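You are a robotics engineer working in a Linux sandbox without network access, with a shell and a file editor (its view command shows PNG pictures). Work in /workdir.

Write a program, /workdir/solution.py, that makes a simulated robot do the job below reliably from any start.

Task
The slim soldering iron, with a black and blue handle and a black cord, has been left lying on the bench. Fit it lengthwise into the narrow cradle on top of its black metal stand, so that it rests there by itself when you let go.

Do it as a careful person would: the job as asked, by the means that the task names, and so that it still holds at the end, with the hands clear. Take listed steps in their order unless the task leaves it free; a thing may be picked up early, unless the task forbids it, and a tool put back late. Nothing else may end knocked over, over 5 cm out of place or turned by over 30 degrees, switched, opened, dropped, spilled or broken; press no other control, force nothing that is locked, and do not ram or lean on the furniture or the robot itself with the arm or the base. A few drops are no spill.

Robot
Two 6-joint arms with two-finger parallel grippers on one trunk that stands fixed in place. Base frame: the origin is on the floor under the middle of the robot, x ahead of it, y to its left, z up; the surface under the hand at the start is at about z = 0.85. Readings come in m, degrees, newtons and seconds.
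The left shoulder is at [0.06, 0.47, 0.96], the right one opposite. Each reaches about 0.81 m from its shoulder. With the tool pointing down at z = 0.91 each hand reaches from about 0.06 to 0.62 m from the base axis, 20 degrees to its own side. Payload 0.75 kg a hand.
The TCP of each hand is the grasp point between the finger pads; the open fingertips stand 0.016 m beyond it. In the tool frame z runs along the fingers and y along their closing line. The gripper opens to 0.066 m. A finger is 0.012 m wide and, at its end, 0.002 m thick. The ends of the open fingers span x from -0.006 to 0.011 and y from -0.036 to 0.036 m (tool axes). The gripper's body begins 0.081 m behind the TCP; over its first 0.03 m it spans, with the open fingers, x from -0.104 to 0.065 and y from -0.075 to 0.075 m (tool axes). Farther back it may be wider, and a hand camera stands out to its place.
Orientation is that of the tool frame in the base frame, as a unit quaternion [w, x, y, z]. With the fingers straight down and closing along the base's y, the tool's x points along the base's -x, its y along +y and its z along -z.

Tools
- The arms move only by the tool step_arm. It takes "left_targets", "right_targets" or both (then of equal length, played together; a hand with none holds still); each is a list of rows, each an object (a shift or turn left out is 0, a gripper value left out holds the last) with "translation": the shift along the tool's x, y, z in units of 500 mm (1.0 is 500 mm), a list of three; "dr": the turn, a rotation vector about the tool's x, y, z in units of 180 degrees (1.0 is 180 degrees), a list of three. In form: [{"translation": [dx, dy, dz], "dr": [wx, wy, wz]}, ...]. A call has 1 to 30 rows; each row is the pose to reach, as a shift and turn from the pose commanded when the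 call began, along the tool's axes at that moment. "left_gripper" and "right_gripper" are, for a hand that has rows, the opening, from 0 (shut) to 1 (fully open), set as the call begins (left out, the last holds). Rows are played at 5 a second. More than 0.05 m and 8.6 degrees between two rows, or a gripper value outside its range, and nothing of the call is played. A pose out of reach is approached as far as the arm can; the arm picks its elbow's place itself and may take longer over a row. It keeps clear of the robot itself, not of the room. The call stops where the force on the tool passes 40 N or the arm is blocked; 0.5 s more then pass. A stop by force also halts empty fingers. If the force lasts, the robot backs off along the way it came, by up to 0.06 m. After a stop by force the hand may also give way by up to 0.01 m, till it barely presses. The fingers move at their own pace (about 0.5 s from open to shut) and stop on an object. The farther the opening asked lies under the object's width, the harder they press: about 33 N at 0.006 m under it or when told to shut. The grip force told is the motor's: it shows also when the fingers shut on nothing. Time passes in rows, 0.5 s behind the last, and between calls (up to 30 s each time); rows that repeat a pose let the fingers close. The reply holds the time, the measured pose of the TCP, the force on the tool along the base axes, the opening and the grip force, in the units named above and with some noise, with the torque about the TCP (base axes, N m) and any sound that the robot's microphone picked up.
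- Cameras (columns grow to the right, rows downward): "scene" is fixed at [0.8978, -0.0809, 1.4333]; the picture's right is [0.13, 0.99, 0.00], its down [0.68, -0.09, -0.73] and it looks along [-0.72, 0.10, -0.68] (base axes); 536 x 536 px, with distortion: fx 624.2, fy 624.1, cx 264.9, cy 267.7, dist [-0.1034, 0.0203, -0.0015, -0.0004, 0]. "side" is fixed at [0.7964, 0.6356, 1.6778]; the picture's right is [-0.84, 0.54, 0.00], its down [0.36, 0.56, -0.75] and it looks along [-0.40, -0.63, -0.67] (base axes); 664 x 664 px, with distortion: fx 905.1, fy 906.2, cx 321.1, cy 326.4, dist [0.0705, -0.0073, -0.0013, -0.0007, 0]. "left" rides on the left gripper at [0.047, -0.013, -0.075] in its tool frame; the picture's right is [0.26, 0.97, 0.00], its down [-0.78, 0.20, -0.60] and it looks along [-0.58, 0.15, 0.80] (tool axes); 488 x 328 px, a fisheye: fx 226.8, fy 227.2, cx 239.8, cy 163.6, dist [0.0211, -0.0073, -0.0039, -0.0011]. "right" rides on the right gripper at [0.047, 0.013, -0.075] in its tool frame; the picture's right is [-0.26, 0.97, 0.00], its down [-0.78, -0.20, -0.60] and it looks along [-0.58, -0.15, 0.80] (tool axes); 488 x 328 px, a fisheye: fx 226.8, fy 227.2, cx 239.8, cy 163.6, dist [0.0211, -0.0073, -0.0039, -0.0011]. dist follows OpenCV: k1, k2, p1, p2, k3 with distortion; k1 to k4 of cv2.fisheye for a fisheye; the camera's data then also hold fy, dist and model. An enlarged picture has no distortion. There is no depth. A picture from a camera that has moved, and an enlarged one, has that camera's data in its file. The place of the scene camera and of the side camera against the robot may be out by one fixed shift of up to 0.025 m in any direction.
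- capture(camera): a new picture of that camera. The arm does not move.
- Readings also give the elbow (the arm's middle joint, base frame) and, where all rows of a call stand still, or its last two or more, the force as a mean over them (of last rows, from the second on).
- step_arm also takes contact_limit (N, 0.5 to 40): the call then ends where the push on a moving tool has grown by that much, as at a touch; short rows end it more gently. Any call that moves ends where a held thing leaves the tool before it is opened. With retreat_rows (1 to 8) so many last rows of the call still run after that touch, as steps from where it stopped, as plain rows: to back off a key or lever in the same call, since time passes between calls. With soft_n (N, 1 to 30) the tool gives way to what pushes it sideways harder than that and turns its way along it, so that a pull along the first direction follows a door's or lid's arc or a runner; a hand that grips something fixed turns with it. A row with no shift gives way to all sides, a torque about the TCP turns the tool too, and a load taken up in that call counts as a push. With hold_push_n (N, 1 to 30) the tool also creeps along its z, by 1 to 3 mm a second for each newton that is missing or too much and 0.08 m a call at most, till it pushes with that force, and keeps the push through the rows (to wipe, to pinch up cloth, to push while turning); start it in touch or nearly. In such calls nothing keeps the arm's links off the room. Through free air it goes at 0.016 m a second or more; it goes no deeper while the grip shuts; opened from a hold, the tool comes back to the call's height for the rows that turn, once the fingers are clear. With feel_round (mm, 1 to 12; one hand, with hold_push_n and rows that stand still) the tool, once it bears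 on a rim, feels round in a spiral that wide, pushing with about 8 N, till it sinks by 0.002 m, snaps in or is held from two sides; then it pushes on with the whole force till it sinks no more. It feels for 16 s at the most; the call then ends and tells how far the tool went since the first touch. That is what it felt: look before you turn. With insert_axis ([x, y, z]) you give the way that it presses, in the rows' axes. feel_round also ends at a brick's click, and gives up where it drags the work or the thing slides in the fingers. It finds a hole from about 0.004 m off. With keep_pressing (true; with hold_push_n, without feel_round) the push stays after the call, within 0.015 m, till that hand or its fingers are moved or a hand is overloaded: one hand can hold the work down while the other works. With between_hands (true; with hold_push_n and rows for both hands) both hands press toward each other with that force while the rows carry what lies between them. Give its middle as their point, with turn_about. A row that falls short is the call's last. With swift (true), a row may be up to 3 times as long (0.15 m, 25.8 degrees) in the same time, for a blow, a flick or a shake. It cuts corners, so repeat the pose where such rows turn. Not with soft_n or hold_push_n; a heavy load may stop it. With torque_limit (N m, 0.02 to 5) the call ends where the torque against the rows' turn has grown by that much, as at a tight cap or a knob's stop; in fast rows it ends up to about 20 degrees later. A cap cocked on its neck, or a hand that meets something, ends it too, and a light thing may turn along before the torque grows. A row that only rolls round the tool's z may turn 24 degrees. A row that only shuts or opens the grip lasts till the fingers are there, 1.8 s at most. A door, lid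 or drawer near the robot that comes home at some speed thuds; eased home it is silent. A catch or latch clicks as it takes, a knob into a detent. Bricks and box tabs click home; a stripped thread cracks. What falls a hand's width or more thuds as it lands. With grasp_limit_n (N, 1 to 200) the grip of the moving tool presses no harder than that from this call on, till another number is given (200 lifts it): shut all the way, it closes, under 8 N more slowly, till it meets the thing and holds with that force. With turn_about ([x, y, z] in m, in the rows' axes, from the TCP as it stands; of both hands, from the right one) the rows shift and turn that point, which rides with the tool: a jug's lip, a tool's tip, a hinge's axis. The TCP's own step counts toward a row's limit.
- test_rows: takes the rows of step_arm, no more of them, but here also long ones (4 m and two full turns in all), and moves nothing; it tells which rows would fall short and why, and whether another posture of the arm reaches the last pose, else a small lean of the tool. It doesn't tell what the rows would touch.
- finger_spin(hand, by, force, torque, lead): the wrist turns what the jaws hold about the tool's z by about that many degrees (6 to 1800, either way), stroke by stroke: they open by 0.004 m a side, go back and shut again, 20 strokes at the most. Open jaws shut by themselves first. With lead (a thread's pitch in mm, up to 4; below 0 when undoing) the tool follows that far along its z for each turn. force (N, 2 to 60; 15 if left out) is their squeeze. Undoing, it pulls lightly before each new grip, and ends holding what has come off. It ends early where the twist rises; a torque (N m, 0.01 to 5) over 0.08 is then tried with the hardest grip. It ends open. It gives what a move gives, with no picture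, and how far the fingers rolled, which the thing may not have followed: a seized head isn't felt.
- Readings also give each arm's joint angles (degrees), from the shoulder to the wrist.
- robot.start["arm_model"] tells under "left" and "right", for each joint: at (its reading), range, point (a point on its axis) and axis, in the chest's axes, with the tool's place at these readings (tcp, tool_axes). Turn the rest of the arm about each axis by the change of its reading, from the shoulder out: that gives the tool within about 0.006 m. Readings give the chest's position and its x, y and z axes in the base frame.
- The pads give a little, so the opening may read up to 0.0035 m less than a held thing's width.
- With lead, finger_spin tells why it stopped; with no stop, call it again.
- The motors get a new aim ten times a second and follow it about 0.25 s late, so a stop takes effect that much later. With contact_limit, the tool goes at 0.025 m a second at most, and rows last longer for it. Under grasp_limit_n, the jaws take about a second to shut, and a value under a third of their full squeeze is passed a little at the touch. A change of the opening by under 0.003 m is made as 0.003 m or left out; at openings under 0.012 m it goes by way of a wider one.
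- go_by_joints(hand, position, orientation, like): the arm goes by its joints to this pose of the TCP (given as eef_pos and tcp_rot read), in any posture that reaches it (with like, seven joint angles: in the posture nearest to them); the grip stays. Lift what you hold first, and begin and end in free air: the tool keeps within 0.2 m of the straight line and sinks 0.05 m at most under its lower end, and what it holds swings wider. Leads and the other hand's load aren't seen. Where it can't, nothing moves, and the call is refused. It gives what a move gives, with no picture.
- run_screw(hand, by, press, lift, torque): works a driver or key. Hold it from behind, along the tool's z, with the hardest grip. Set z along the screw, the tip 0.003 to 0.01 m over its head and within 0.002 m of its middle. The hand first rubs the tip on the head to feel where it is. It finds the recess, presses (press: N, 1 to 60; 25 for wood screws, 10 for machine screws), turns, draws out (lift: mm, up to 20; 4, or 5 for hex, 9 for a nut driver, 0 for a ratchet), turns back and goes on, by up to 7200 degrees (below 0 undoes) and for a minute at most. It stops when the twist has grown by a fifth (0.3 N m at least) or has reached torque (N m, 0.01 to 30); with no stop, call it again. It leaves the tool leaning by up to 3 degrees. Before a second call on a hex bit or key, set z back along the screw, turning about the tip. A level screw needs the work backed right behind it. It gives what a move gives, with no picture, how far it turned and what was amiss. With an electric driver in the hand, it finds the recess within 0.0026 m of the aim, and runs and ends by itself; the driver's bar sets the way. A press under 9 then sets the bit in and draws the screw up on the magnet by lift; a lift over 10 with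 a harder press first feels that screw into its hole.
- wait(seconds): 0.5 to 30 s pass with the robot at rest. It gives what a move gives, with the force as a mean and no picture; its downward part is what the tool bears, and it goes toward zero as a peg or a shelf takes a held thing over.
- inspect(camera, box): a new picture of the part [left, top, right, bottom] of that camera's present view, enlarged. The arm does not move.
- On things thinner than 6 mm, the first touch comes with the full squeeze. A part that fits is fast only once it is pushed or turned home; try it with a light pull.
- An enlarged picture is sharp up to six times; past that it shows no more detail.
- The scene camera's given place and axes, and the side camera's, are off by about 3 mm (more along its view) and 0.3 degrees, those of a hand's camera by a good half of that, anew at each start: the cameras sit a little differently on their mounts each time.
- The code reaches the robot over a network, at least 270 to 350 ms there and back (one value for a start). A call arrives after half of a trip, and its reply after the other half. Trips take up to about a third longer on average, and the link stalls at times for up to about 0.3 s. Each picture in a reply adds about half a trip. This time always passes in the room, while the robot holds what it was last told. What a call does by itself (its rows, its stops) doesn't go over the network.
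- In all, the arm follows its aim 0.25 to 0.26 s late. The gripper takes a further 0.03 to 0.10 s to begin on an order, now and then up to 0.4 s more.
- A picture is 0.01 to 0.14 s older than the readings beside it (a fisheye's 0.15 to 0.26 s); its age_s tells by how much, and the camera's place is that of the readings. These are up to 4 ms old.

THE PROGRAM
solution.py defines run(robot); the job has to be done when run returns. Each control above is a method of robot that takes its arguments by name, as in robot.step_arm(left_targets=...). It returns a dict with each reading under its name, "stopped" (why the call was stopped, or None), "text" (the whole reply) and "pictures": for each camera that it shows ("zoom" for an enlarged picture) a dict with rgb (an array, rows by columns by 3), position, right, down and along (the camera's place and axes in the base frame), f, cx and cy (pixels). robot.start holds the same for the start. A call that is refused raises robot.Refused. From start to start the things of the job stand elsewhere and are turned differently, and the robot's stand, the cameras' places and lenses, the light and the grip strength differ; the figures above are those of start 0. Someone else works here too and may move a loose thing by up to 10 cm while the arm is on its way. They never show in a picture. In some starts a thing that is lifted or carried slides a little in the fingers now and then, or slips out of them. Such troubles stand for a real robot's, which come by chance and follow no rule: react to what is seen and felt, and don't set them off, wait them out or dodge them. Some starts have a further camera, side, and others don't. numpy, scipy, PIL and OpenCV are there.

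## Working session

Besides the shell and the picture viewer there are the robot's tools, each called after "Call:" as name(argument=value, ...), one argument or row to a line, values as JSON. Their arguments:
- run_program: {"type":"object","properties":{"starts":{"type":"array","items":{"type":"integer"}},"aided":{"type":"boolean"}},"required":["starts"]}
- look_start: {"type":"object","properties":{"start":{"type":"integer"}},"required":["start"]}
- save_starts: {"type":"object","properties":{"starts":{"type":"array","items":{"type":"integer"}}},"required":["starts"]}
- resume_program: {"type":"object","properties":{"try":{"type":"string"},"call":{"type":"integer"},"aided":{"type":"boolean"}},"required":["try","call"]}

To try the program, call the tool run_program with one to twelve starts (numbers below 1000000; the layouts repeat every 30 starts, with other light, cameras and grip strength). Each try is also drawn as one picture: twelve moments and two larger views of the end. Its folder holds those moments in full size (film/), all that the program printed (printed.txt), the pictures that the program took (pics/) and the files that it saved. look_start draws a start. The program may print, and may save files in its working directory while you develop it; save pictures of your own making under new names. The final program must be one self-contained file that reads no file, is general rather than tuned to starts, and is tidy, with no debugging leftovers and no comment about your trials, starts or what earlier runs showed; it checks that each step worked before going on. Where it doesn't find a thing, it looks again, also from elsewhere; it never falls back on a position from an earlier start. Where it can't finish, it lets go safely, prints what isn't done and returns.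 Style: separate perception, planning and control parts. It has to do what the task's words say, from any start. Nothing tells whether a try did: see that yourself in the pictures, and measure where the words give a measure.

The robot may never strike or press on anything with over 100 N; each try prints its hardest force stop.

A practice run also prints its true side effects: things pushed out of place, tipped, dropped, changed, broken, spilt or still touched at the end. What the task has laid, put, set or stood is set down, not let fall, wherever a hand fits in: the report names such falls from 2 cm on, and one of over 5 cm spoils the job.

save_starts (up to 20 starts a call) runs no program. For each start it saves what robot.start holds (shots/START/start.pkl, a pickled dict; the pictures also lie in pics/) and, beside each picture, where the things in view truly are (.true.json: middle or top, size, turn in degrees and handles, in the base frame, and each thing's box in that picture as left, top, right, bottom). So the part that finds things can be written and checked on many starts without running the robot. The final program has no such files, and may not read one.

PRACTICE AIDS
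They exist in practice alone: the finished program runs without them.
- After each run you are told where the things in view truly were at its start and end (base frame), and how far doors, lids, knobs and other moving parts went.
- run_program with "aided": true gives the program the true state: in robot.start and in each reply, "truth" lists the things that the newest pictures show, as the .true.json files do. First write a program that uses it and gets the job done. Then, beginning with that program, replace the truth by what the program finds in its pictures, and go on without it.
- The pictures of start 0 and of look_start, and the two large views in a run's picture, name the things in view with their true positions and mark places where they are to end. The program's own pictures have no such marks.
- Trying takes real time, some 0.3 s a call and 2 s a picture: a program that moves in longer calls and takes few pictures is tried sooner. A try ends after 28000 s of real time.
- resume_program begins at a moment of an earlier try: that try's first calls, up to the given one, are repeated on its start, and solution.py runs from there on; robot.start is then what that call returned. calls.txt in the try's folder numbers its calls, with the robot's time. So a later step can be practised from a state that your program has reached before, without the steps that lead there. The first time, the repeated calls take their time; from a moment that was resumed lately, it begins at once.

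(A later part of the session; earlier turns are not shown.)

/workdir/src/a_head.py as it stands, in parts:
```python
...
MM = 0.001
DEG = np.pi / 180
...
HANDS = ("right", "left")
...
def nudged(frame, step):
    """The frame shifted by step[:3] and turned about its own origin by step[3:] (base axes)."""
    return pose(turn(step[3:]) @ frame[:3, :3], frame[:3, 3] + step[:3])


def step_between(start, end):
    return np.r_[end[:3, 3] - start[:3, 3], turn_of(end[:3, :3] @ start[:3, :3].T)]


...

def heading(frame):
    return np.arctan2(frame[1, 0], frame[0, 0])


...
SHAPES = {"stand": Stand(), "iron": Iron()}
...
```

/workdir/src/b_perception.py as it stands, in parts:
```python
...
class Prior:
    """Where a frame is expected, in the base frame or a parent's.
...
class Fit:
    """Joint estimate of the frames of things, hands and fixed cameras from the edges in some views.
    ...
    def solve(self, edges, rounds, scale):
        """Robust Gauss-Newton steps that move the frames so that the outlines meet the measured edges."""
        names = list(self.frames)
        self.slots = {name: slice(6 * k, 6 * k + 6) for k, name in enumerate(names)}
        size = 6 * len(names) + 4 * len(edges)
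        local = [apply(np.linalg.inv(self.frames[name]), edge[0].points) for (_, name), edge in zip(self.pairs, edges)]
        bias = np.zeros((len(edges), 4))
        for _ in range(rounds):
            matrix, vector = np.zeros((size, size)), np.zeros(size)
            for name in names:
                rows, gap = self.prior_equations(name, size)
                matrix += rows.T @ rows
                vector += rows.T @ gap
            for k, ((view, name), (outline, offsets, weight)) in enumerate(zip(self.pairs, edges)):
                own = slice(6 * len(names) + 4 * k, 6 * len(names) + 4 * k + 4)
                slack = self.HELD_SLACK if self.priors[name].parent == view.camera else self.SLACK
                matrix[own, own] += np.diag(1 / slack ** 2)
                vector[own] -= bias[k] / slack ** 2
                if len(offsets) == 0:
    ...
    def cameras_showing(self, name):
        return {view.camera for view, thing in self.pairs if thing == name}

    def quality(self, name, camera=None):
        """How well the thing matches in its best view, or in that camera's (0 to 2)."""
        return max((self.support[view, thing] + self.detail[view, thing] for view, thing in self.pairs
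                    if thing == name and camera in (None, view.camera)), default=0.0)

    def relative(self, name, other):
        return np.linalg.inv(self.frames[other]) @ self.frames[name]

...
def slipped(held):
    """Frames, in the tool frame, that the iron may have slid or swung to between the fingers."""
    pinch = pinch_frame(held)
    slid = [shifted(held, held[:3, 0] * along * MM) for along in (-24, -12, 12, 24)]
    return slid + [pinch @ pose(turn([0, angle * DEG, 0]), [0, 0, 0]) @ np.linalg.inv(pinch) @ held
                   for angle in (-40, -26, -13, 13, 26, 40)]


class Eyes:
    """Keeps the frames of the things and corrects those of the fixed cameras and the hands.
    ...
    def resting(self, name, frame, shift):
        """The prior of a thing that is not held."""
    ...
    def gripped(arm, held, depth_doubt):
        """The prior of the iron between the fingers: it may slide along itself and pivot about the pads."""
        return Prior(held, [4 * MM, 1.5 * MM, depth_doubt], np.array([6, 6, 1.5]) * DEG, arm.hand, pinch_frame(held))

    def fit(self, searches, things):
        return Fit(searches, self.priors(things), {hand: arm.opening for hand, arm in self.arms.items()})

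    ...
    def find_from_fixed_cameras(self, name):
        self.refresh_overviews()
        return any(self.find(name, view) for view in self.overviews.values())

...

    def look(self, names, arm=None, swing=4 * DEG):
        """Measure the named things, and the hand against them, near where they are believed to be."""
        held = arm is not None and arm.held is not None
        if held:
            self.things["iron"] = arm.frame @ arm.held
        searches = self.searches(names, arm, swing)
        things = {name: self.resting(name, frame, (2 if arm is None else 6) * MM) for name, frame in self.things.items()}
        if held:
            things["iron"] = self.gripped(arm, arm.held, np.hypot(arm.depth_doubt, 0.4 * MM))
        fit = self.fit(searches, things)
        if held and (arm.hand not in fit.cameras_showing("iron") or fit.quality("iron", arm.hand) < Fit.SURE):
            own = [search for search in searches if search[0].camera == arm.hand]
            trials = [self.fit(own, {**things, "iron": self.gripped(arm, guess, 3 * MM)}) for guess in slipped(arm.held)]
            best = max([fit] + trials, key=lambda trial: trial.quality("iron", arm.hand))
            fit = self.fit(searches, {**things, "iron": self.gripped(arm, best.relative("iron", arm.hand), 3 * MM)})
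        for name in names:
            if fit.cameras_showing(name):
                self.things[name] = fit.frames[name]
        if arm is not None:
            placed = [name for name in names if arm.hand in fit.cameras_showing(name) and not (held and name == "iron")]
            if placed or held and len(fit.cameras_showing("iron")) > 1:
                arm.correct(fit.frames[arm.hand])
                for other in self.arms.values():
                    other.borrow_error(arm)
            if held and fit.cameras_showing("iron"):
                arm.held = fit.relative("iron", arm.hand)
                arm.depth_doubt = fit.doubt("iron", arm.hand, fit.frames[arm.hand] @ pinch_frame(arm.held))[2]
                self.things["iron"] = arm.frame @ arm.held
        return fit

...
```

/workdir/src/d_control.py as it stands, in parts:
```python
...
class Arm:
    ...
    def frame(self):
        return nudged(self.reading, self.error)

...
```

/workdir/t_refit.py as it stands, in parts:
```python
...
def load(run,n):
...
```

View /workdir/runs/030_start33/film.png

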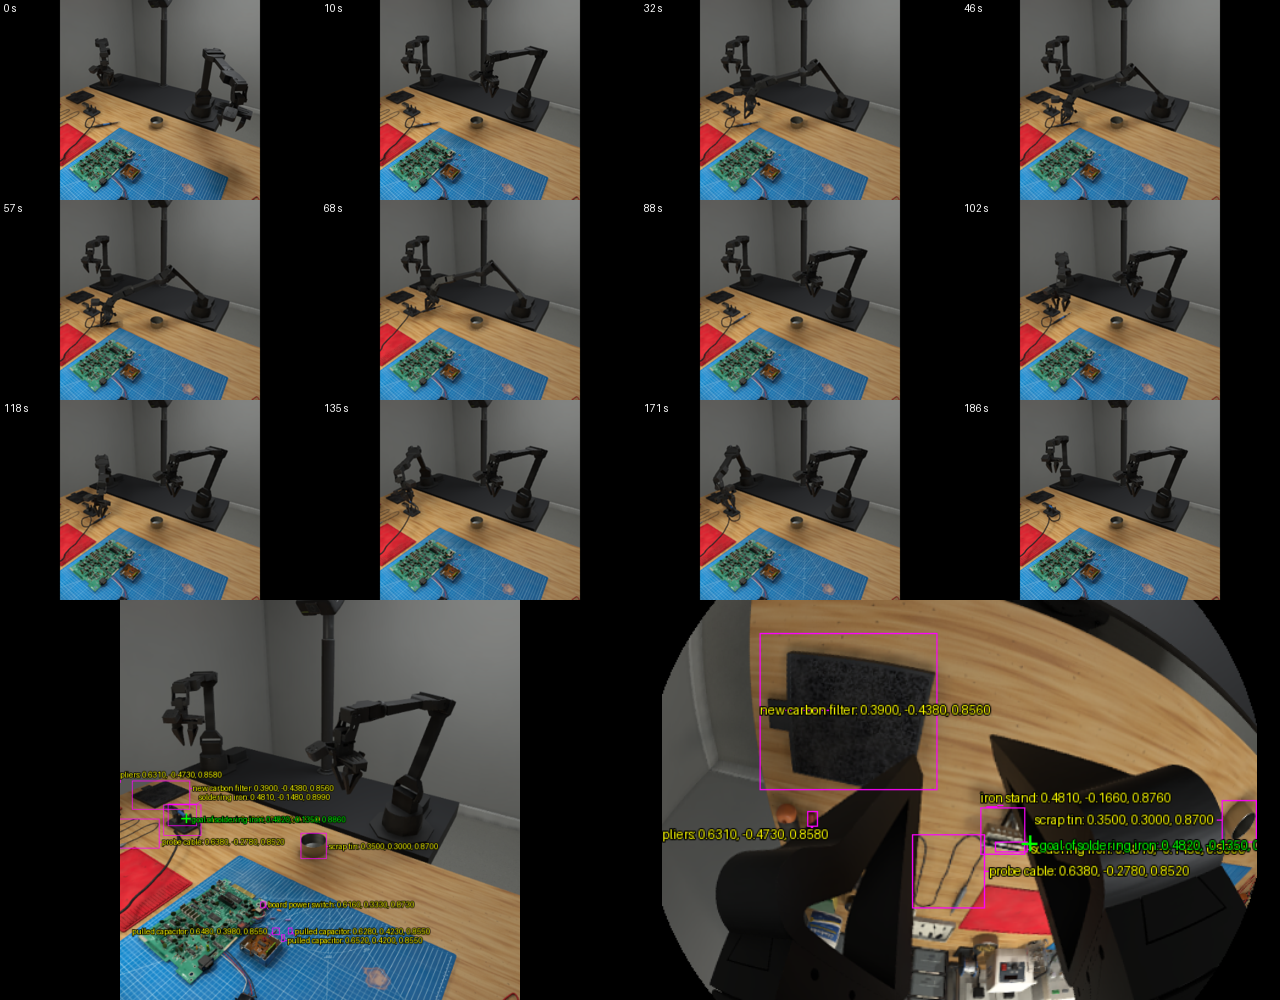

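```bash
cd /workdir && awk '/> seat/{p=1} p' runs/030_start33/log.txt | cut -c1-230; ls runs/030_start33/pics | tail -12
```

```text
> seat c77
       r go22 [ -19.2 -105.6   49.5] 91.9 off [-0.6 -1.4  0.5] 0.6 F[16 10 -3] el 67 wr -64
 fit21 c81 t135 sc.st=0.86/0.57 sc.ir=0.98/0.00 si.st=0.81/0.66 si.ir=0.92/0.27 ri.st=0.99/0.75 ri.ir=0.80/0.85
     iron [ 475.7 -159.3  937.2] y-91.2 t8.0 err [ -6.5 -21.9  -9.3][-4.1 -1.1 -0.6] w 12.8 station -1.6 y 0.2 depth 6.3 pitch 24.1 skew 2.6 dd 0.6
     seat 2.0 y[1.3 2.3] z[46.7 40.5] sd[0.3 0.2 0.3] stand [ 474.  -157.3  850. ] y-89.9 t0.0 TRUE 3.3 y[0.9 1.7] z46.7 st-90
       r go1 [ -1.9   2.2 -17.1] 8.3 off [ 0.1  0.3 -0.5] 0.1 F[22 12 -2] el 76 wr -74
 fit22 c85 t141 sc.st=0.74/0.62 sc.ir=0.82/0.94 si.st=0.56/0.72 si.ir=0.84/0.43 ri.st=0.99/0.85 ri.ir=0.78/0.79
     iron [ 472.  -154.7  917.9] y-89.2 t0.4 err [ -8.3 -20.6 -11. ][-4.1 -0.3  0.2] w 12.8 station -2.3 y 0.3 depth 6.0 pitch 24.6 skew 2.8 dd 0.5
     seat -2.6 y[-1.7 -2.2] z[24.8 24.5] sd[0.3 0.2 0.2] stand [ 474.  -157.3  850. ] y-89.8 t0.1 TRUE -1.7 y[-1.8 -2.6] z24.7 st-90
       r go1 [ 2.  -1.1  0.4] 0.7 off [-0.8 -0.4  0.6] 0.1 F[-3 -2 -2] el 76 wr -74
 fit23 c89 t146 sc.st=0.71/0.64 sc.ir=0.90/0.76 si.st=0.58/0.71 si.ir=0.96/0.62 ri.st=0.99/0.79 ri.ir=0.70/0.84
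     iron [ 473.1 -154.8  919.8] y-89.6 t3.4 err [ -8.6 -20.8 -10.6][-4.1 -0.3  0.2] w 12.4 station -0.5 y 0.2 depth 6.6 pitch 27.8 skew 2.5 dd 0.4
     seat -2.5 y[-0.7 -0.9] z[27.9 25.4] sd[0.3 0.2 0.2] stand [ 473.9 -157.3  850. ] y-89.9 t0.1 TRUE -1.8 y[-1. -1.] z27.7 st-90
       r go1 [ 0.8 -1.5 -1.7] 3.3 off [1.2 0.5 0.4] 0.1 F[20 12 -2] el 78 wr -77
 fit24 c93 t150 sc.st=0.76/0.59 sc.ir=0.92/0.76 si.st=0.58/0.71 si.ir=0.96/0.55 ri.st=0.99/0.80 ri.ir=0.77/0.87
     iron [ 474.2 -155.1  917.9] y-89.6 t0.6 err [ -9.6 -20.2 -11.6][-4.1 -0.2  0.5] w 12.4 station -0.8 y 0.0 depth 6.8 pitch 28.3 skew 2.5 dd 0.4
     seat -2.2 y[0.2 0. ] z[24.8 24.5] sd[0.3 0.2 0.2] stand [ 474.  -157.3  850. ] y-89.8 t0.1 TRUE -0.9 y[0. 0.] z24.7 st-90
       r go1 [ -0.1  -0.8 -17.7] 0.5 off [0.5 0.8 2.1] 0.5 F[3 2 4] el 80 wr -80
 fit25 c97 t155 sc.st=0.64/0.63 sc.ir=0.91/0.72 si.st=0.80/0.70 si.ir=0.50/0.62 ri.st=0.88/0.57 ri.ir=0.79/0.54
     iron [ 473.3 -155.4  900.5] y-89.5 t-0.0 err [-10.3 -18.9 -12.4][-4.1 -0.2  0.5] w 12.4 station -3.0 y 0.6 depth 5.5 pitch 28.3 skew 2.6 dd 0.4
     seat -2.0 y[-0.5 -0.8] z[7.1 7.2] sd[0.3 0.2 0.2] stand [ 474.  -157.5  850. ] y-89.9 t0.0 TRUE -0.9 y[ 0.1 -0.6] z7.7 st-90
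       r go1 [ 0.7  2.7 -8.7] 0.3 off [-0.2 -0.9  0.7] 0.4 F[ 2 -1  6] el 80 wr -80
 fit26 c101 t160 sc.st=0.77/0.65 sc.ir=0.73/0.65 si.st=0.79/0.68 si.irx0.00/0.00 ri.st=0.83/0.72 ri.ir=0.52/0.39
 fit27 c101 t160 ri.st=0.84/0.58 ri.irx0.00/0.00
 fit28 c101 t160 ri.st=0.84/0.62 ri.irx0.00/0.00
 fit29 c101 t160 ri.st=0.84/0.65 ri.irx0.00/0.00
 fit30 c101 t160 ri.st=0.84/0.69 ri.irx0.00/0.00
 fit31 c101 t160 ri.st=0.81/0.49 ri.irx0.00/0.00
 fit32 c101 t160 ri.st=0.80/0.47 ri.irx0.35/0.12
 fit33 c101 t160 ri.st=0.83/0.76 ri.irx0.37/0.08
 fit34 c101 t160 ri.st=0.85/0.74 ri.ir=0.78/0.40
 fit35 c101 t160 ri.st=0.78/0.60 ri.irx0.33/0.16
 fit36 c101 t160 ri.st=0.77/0.59 ri.irx0.00/0.00
 fit37 c101 t160 sc.st=0.76/0.64 sc.ir=0.80/0.66 si.st=0.79/0.68 si.irx0.00/0.00 ri.st=0.83/0.70 ri.ir=0.52/0.45
     iron [ 474.4 -152.9  893.7] y-89.7 t-0.3 err [-10.3 -19.8 -11.7][-3.9 -0.1  0.7] w 12.4 station -1.3 y 0.1 depth 6.2 pitch 28.4 skew 2.4 dd 0.5
     seat -4.3 y[0.4 0.3] z[0.3 0.5] sd[0.4 0.3 0.3] stand [ 474.  -157.2  850. ] y-89.9 t0.0 TRUE -2.9 y[0. 0.] z0.7 st-90
> let_go c101
       r go1 [  0.5 -14.5  26.3] 0.0 off [-0.7  1.  -2. ] 0.4 F[ 0  2 -9] el 80 wr -79
       r go1 [  0.8 -19.1  35.2] 0.0 off [-0.5 -0.3 -0.2] 0.0 F[ 1  1 -9] el 79 wr -78
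> level c104
 fit38 c107 t176 sc.st=0.84/0.69 sc.ir=0.86/0.72 si.st=0.82/0.65 si.ir=0.81/0.76 ri.st=0.96/0.71 ri.irx0.42/0.40
     iron [ 475.7 -152.8  896.7] y-94.2 t7.7 err [ -9.5 -20.8 -12.8][-3.8 -0.   0.1] w 27.5 station 2.9 y -1.2 depth -55.5 pitch 36.1 skew 6.4 dd 0.5
     seat -3.8 y[-1.1  1. ] z[6.9 0.9] sd[0.4 0.2 0.4] stand [ 475.4 -156.5  850. ] y-91.5 t0.0 TRUE -2.3 y[-0.9  0.7] z5.7 st-92
       r go18 [-195.7 -148.6   90.1] 67.2 off [-3.   1.4  2.4] 1.1 F[11  8  4] el 108 wr 1
> survey c108
 fit39 c110 t185 sc.st=0.83/0.68 sc.ir=0.85/0.75 si.st=0.80/0.65 si.ir=0.79/0.72
     iron [ 475.7 -152.8  896.8] y-94.1 t7.7
     seat -3.7 y[-1.1  0.9] z[6.9 1. ] sd[0.4 0.2 0.4] stand [ 475.5 -156.5  850. ] y-91.5 t0.0 TRUE -2.3 y[-0.9  0.7] z5.7 st-92
120_right.json
120_right.png
125_zoom.json
125_zoom.png
126_zoom.json
126_zoom.png
127_right.json
127_right.png
130_zoom.json
130_zoom.png
131_zoom.json
131_zoom.png
```

```bash
cd /workdir && cat t_pics.py; for s in 38 31 55; do echo == $s; awk '/> level/{p=1} p' runs/030_start$s/log.txt | cut -c1-200; done
```

```text
from t_refit import *
run=sorted(glob.glob('runs/'+sys.argv[1]+'*'))[-1][5:]; ims=[]
for a in sys.argv[2:]:
    n,cam=a.split(':'); S,Pr,op,fr,tr,views=load(run,int(n))
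    for v in views:
        if v.camera[:2]==cam:
            k=480/v.width; im=cv2.resize(v.picture['rgb'][:,:,::-1],None,fx=k,fy=k,interpolation=cv2.INTER_AREA); cv2.putText(im,a,(4,18),0,.6,(0,255,255),2); ims.append(im)
cv2.imwrite('view/pics.png',mont(ims,min(4,len(ims))))
== 38
> level c51
 fit17 c54 t86 sc.st=0.96/0.81 sc.ir=0.96/0.84 si.st=0.77/0.72 si.ir=0.77/0.80 ri.st=0.94/0.80 ri.ir=0.57/0.46
     iron [ 545.2 -128.7  895.6] y-99.4 t3.6 err [ 7.2  4.6 -5. ][-0.5 -1.3  1.3] w 28.0 station -1.9 y -10.0 depth -58.6 pitch 34.2 skew 13.6 dd 0.4
     seat -3.4 y[-1.3  1.1] z[3.9 1.1] sd[0.2 0.2 0.3] stand [ 544.7 -132.1  850. ] y-96.2 t-0.0 TRUE -2.6 y[-1.1  1.2] z3.7 st-96
       r go19 [-256.1 -172.1   91.1] 70.6 off [-1.  -0.1  1.3] 1.3 F[12  5  4] el 112 wr 1
> survey c55
 fit18 c57 t94 sc.st=0.97/0.82 sc.ir=0.96/0.76 si.st=0.78/0.63 si.ir=0.78/0.82
     iron [ 545.2 -128.6  895.3] y-98.9 t4.4
     seat -3.5 y[-1.3  0.8] z[4.  0.5] sd[0.3 0.3 0.4] stand [ 544.9 -132.1  850. ] y-96.2 t-0.1 TRUE -2.6 y[-1.1  1.2] z3.7 st-96
== 31
> level c102
 fit25 c105 t187 sc.st=0.87/0.66 sc.ir=0.96/0.76 si.st=0.88/0.67 si.ir=0.90/0.80 ri.st=0.76/0.59 ri.ir=0.83/0.58
     iron [519.8 -45.  894.7] y-91.7 t1.8 err [ -9.3 -12.   -2.1][-0.6 -1.1  3.8] w 27.7 station -7.5 y 1.2 depth -69.7 pitch 33.1 skew 1.0 dd 0.4
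     seat -4.4 y[-0.3  1. ] z[2.2 0.9] sd[0.2 0.2 0.3] stand [519.3 -49.3 850. ] y-90.0 t0.1 TRUE -3.9 y[-0.3  1.2] z1.7 st-90
       r go20 [-222.3 -256.8   84.2] 70.9 off [-1.7 -0.6  0.8] 0.9 F[10  7  2] el 109 wr 4
> survey c106
 fit26 c108 t196 sc.st=0.86/0.74 sc.ir=0.95/0.75 si.st=0.88/0.70 si.ir=0.91/0.79
     iron [519.8 -45.  894.6] y-91.6 t2.0
     seat -4.2 y[-0.3  0.9] z[2.2 0.7] sd[0.2 0.3 0.3] stand [519.4 -49.3 850. ] y-90.0 t0.1 TRUE -3.9 y[-0.3  1.2] z1.7 st-90
== 55
> level c93
 fit37 c96 t157 sc.st=0.94/0.72 sc.ir=0.91/0.90 si.st=0.89/0.59 si.ir=0.79/0.58 ri.st=0.87/0.67 ri.ir=0.68/0.46
     iron [485.  -74.1 893.8] y-87.6 t0.7 err [2.9 8.4 5.1][ 5.5 -2.2  3. ] w 27.7 station -0.1 y -1.8 depth -61.6 pitch 24.6 skew -2.3 dd 0.4
     seat -3.6 y[ 0.7 -1.2] z[0.8 0.2] sd[0.2 0.2 0.3] stand [485.4 -77.7 850. ] y-90.1 t-0.1 TRUE -3.6 y[ 0.3 -1.2] z1.7 st-90
       r go19 [-202.8 -232.9   85.4] 63.5 off [-3.   1.9  2.2] 1.0 F[9 8 4] el 112 wr 5
> survey c97
 fit38 c99 t165 sc.st=0.94/0.74 sc.ir=0.89/0.91 si.st=0.89/0.61 si.ir=0.80/0.56
     iron [484.9 -74.1 893.7] y-87.2 t1.4
     seat -3.6 y[ 0.8 -1.4] z[ 1.  -0.1] sd[0.3 0.3 0.5] stand [485.4 -77.7 850. ] y-90.1 t-0.1 TRUE -3.6 y[ 0.3 -1.2] z1.7 st-90
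```

```bash
cd /workdir && cat t_refit.py; python3 t_pics.py 030_start33 38:sc 38:si 38:ri 26:ri
```

```text
from lib import *
import sys,time
def load(run,n):
    searches,priors,openings,frames,truth=pickle.load(open(f'runs/{run}/fit{n:03d}.pkl','rb'))
    views={}
    S=[]
    for cam,pic,mount,name,reach,swing in searches:
        if id(pic) not in views:
            v=View(cam,pic,np.eye(4)); v.mount=mount; views[id(pic)]=v
        S.append((views[id(pic)],name,reach,swing))
    Pr={k:Prior(e,d[:3],d[3:],*p) for k,(e,d,*p) in priors.items()}
    return S,Pr,openings,frames,truth,list(views.values())
if __name__=='__main__':
    run=[r for r in sorted(glob.glob('runs/'+sys.argv[1]+'*'))][0][5:]
    ims=[]
    for n in sys.argv[2:]:
        S,Pr,op,fr,tr,views=load(run,int(n)); t=time.time()
        f=Fit(S,Pr,op)
        print(n,' '.join(f"{v.camera[:2]}.{n[:2]}{'=' if (v,n) in f.pairs else 'x'}{f.support.get((v,n),0):.2f}/{f.detail.get((v,n),0):.2f}" for v,n,_,_ in S),round(time.time()-t,1))
        for v in views:
            k=660/v.width; im=draw(f,v,k); o=np.zeros((660,660,3),np.uint8); o[:min(660,im.shape[0]),:min(660,im.shape[1])]=im[:660,:660]; ims.append(o)
    while len(ims)%3 and len(ims)>3: ims.append(ims[0]*0)
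    cv2.imwrite('view/refit.png',np.vstack([np.hstack(ims[i:i+3]) for i in range(0,len(ims),3)]))
```

View /workdir/view/pics.png

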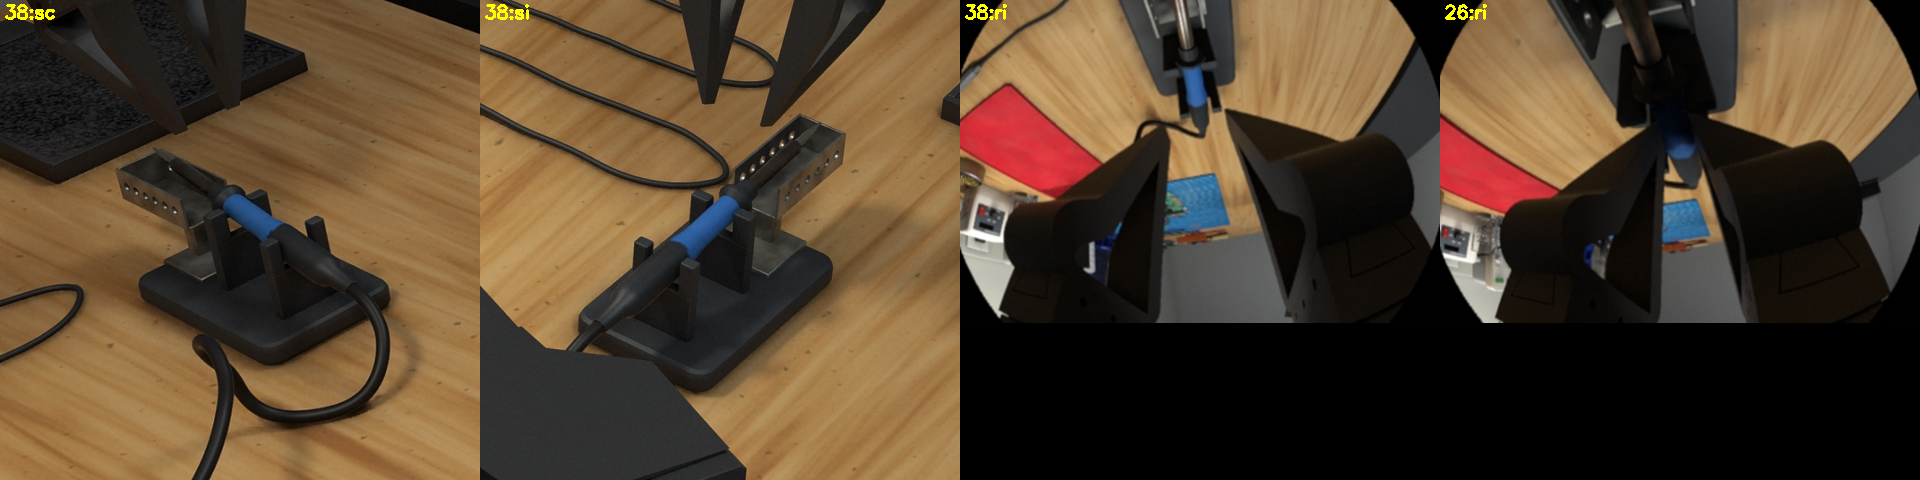

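```bash
cd /workdir && cat > t_moved.py <<'EOF'
from t_refit import *
import re
rng=np.random.default_rng(int(sys.argv[1])); out=[]
for d in sorted(glob.glob('runs/030_*'))[int(sys.argv[1])::2]:
    L=open(d+'/log.txt').read().split('\n')
    ns=[int(re.search(r'fit(\d+)',l).group(1)) for l in L if l.startswith(' fit') and 'sc.st' in l and 'sc.ir' in l and ' ri.' not in l and ' le.' not in l]
    for n in ns[:2]:
        S,Pr,op,fr,tr,views=load(d[5:],n)
        for name in ('iron','stand'):
            for k in range(12):
                S1=[(v,nm,15*MM,4*DEG) for v,nm,_,_ in S if nm==name and v.camera=='scene']
                dist=rng.uniform(.01,.07); a=rng.choice([0,np.pi,rng.uniform(0,7)])+heading(fr[name])
                P2={c:Prior(fr[c],1*MM,.1*DEG) for c in ('scene','side')}; P2.update({h:Pr[h] for h in HANDS})
                e=Eyes.__new__(Eyes); e.things={m:fr[m] for m in SHAPES}
                e.things[name]=nudged(fr[name],np.r_[dist*np.cos(a),dist*np.sin(a),0,0,0,rng.normal()*3*DEG*(k%2)])
                P2.update({m:e.resting(m,f,2*MM) for m,f in e.things.items()})
                f=Fit(S1,P2,op); err=np.linalg.norm(step_between(f.frames[name],fr[name])[:3])
                print(name,round(dist*1e3),round(err*1e3,1),round(f.quality(name),2),flush=True)
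EOF
(python3 t_moved.py 0 > /tmp/m0.txt & python3 t_moved.py 1 > /tmp/m1.txt; wait); cat /tmp/m0.txt /tmp/m1.txt | python3 -c "
import sys,numpy as np
R=[l.split() for l in sys.stdin]
for n in ('iron','stand'):
    A=np.array([[float(x) for x in r[1:]] for r in R if r[0]==n])
    g=A[A[:,1]<3]; b=A[A[:,1]>=3]
    print(n,len(A),'good',len(g),'q',np.percentile(g[:,2],[0,10,50]),'maxdist',g[:,0].max())
    print(' bad top',b[np.argsort(-b[:,2])][:12].tolist())
"
```

```text
iron 216 good 2 q [1.72 1.72 1.72] maxdist 11.0
 bad top [[18.0, 5.8, 1.97], [15.0, 6.3, 1.97], [19.0, 5.9, 1.89], [10.0, 4.3, 1.89], [21.0, 5.6, 1.89], [20.0, 7.6, 1.89], [18.0, 5.8, 1.88], [13.0, 4.8, 1.88], [27.0, 9.9, 1.87], [25.0, 9.2, 1.86], [18.0, 4.9, 1.86], [22.0, 10.7, 1.85]]
stand 216 good 6 q [1.41  1.44  1.665] maxdist 12.0
 bad top [[18.0, 3.7, 1.78], [18.0, 4.5, 1.73], [15.0, 3.2, 1.7], [15.0, 3.3, 1.69], [21.0, 5.1, 1.68], [13.0, 3.2, 1.68], [15.0, 3.4, 1.68], [18.0, 3.9, 1.67], [19.0, 3.9, 1.67], [18.0, 4.3, 1.66], [13.0, 3.3, 1.66], [14.0, 3.4, 1.66]]
```

```bash
cd /workdir && cat /tmp/m0.txt /tmp/m1.txt | python3 -c "
import sys,numpy as np
R=[l.split() for l in sys.stdin]
for n in ('iron','stand'):
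    A=np.array([[float(x) for x in r[1:]] for r in R if r[0]==n])
    k=A[:,1]<0.5*A[:,0]; g=A[k]; b=A[~k]
    print(n,len(A),'good',len(g),'q',np.percentile(g[:,2],[0,10,50]),'maxdist',g[:,0].max())
    print(' bad top',b[np.argsort(-b[:,2])][:14].tolist())
"; grep -h "^ fit" runs/030*/log.txt | grep -v " ri\.\| le\." | awk '{print $4,$5,$6,$7}' | tail -40 | cut -c1-80 | paste - - 
```

```text
iron 216 good 36 q [1.01  1.105 1.8  ] maxdist 31.0
 bad top [[10.0, 5.5, 1.83], [16.0, 11.8, 1.49], [19.0, 11.6, 1.35], [30.0, 17.0, 1.22], [35.0, 19.0, 1.14], [36.0, 18.6, 1.08], [27.0, 14.5, 0.99], [31.0, 21.3, 0.98], [17.0, 16.9, 0.0], [68.0, 68.1, 0.0], [67.0, 67.4, 0.0], [54.0, 53.8, 0.0], [54.0, 53.8, 0.0], [33.0, 33.0, 0.0]]
stand 216 good 55 q [0.69  0.972 1.55 ] maxdist 34.0
 bad top [[25.0, 12.6, 1.26], [34.0, 17.5, 0.67], [60.0, 60.0, 0.0], [46.0, 45.7, 0.0], [34.0, 34.3, 0.0], [45.0, 44.8, 0.0], [67.0, 66.5, 0.0], [24.0, 23.6, 0.0], [40.0, 40.0, 0.0], [70.0, 69.7, 0.0], [40.0, 39.8, 0.0], [63.0, 63.3, 0.0], [45.0, 45.2, 0.0], [44.0, 43.6, 0.0]]
sc.irx0.31/0.47   	sc.st=0.97/0.74 sc.ir=0.97/0.81 si.st=0.79/0.61 si.ir=0.98/0.93
sc.st=0.97/0.77 sc.ir=0.70/0.17 si.st=0.79/0.60 si.irx0.00/0.00	sc.ir=0.99/0.93   
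sc.irx0.35/0.48   	sc.st=0.97/0.75 sc.ir=0.98/0.95 si.st=0.80/0.62 si.ir=0.97/0.93
sc.st=0.94/0.74 sc.ir=0.89/0.91 si.st=0.89/0.61 si.ir=0.80/0.56	sc.st=0.91/0.69   
sc.st=0.59/0.05   	sc.stx0.42/0.15   
sc.ir=1.00/0.95   	sc.irx0.39/0.31   
sc.irx0.00/0.00   	sc.st=0.91/0.69 sc.ir=0.98/0.96 si.st=0.93/0.73 si.ir=0.94/0.86
sc.st=0.90/0.66 sc.irx0.00/0.00 si.st=0.93/0.74 si.irx0.00/0.00	sc.ir=0.98/0.95   
sc.irx0.49/0.28   	sc.irx0.27/0.15   
sc.st=0.90/0.66 sc.ir=0.98/0.92 si.st=0.92/0.74 si.ir=0.91/0.85	sc.st=0.89/0.69 sc.ir=0.93/0.79 si.st=0.90/0.72 si.ir=0.95/0.87
sc.st=0.93/0.79   	sc.st=0.59/0.09   
sc.stx0.32/0.04   	sc.stx0.38/0.01   
sc.ir=0.81/0.92   	sc.irx0.39/0.32   
sc.st=0.92/0.77 sc.ir=0.82/0.91 si.st=0.72/0.60 si.ir=0.86/0.90	sc.st=0.92/0.79 sc.irx0.00/0.00 si.st=0.71/0.60 si.irx0.00/0.00
sc.ir=0.92/0.84   	sc.irx0.39/0.29   
sc.st=0.93/0.75 sc.ir=0.93/0.84 si.st=0.71/0.61 si.ir=0.96/0.77	sc.st=0.92/0.76 sc.irx0.00/0.00 si.st=0.71/0.59 si.irx0.00/0.00
sc.ir=0.94/0.83   	sc.irx0.41/0.28   
sc.st=0.92/0.74 sc.ir=0.95/0.87 si.st=0.71/0.60 si.ir=0.97/0.82	sc.st=0.92/0.76 sc.irx0.00/0.00 si.st=0.71/0.59 si.irx0.00/0.00
sc.ir=0.92/0.92   	sc.irx0.36/0.31   
sc.st=0.92/0.79 sc.ir=0.94/0.91 si.st=0.71/0.59 si.ir=0.96/0.90	sc.st=0.92/0.80 sc.ir=0.90/0.79 si.st=0.69/0.65 si.ir=0.78/0.83
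```

```bash
cd /workdir && python3 - <<'EOF'
p='src/b_perception.py'; s=open(p).read()
old=s[s.index('    def look(self, names'):s.index('        for name in names:\n            if fit.cameras_showing(name):')]
new='''    def track(self, names):
        """Check things with the fixed cameras and search for any that has been moved; gives those not seen."""
        fit = self.look(names)
        return [name for name in names if fit.quality(name) < Fit.SURE and not self.find_from_fixed_cameras(name)]

    def look(self, names, arm=None, swing=4 * DEG):
        """Measure the named things, and the hand against them, near where they are believed to be."""
        held = arm is not None and arm.held is not None
        if held:
            self.things["iron"] = arm.frame @ arm.held
        searches = self.searches(names, arm, swing)
        things = {name: self.resting(name, frame, (2 if arm is None else 6) * MM) for name, frame in self.things.items()}
        if held:
            things["iron"] = self.gripped(arm, arm.held, np.hypot(arm.depth_doubt, 0.4 * MM))
        fit = self.fit(searches, things)
        moved = [name for name in names if things[name].parent is None and fit.cameras_showing(name) - set(HANDS)
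                 and distance(self.things[name], fit.frames[name]) > 4 * MM]
        if moved:
            things.update({name: self.resting(name, fit.frames[name], 0.02) for name in moved})
            fit = self.fit(searches, things)
        if held and (arm.hand not in fit.cameras_showing("iron") or fit.quality("iron", arm.hand) < Fit.SURE):
            own = [search for search in searches if search[0].camera == arm.hand]
            trials = [self.fit(own, {**things, "iron": self.gripped(arm, guess, 3 * MM)}) for guess in slipped(arm.held)]
            best = max([fit] + trials, key=lambda trial: trial.quality("iron", arm.hand))
            fit = self.fit(searches, {**things, "iron": self.gripped(arm, best.relative("iron", arm.hand), 3 * MM)})
'''
s=s.replace(old,new)
open(p,'w').write(s)

p='src/a_head.py'; s=open(p).read()
s=s.replace('''def heading(frame):''','''def distance(frame, other):
    return np.linalg.norm(frame[:3, 3] - other[:3, 3])


def heading(frame):''')
open(p,'w').write(s)
EOF
grep -n "distance" src/*.py | head -30
```

```text
src/a_head.py:69:def distance(frame, other):
src/b_perception.py:68:    distance, material = np.full(len(rays), np.inf), np.full(len(rays), BENCH)
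src/b_perception.py:74:            nearer = reach < distance
src/b_perception.py:75:            distance[nearer], material[nearer] = reach[nearer], solid.material
src/b_perception.py:77:    return distance, material, normal
src/b_perception.py:91:        distance = np.linalg.norm(points - eye, axis=1)
src/b_perception.py:97:        keep &= np.abs(np.minimum(far_a, far_b) - distance) < 3.5 * MM
src/b_perception.py:539:                 and distance(self.things[name], fit.frames[name]) > 4 * MM]
```

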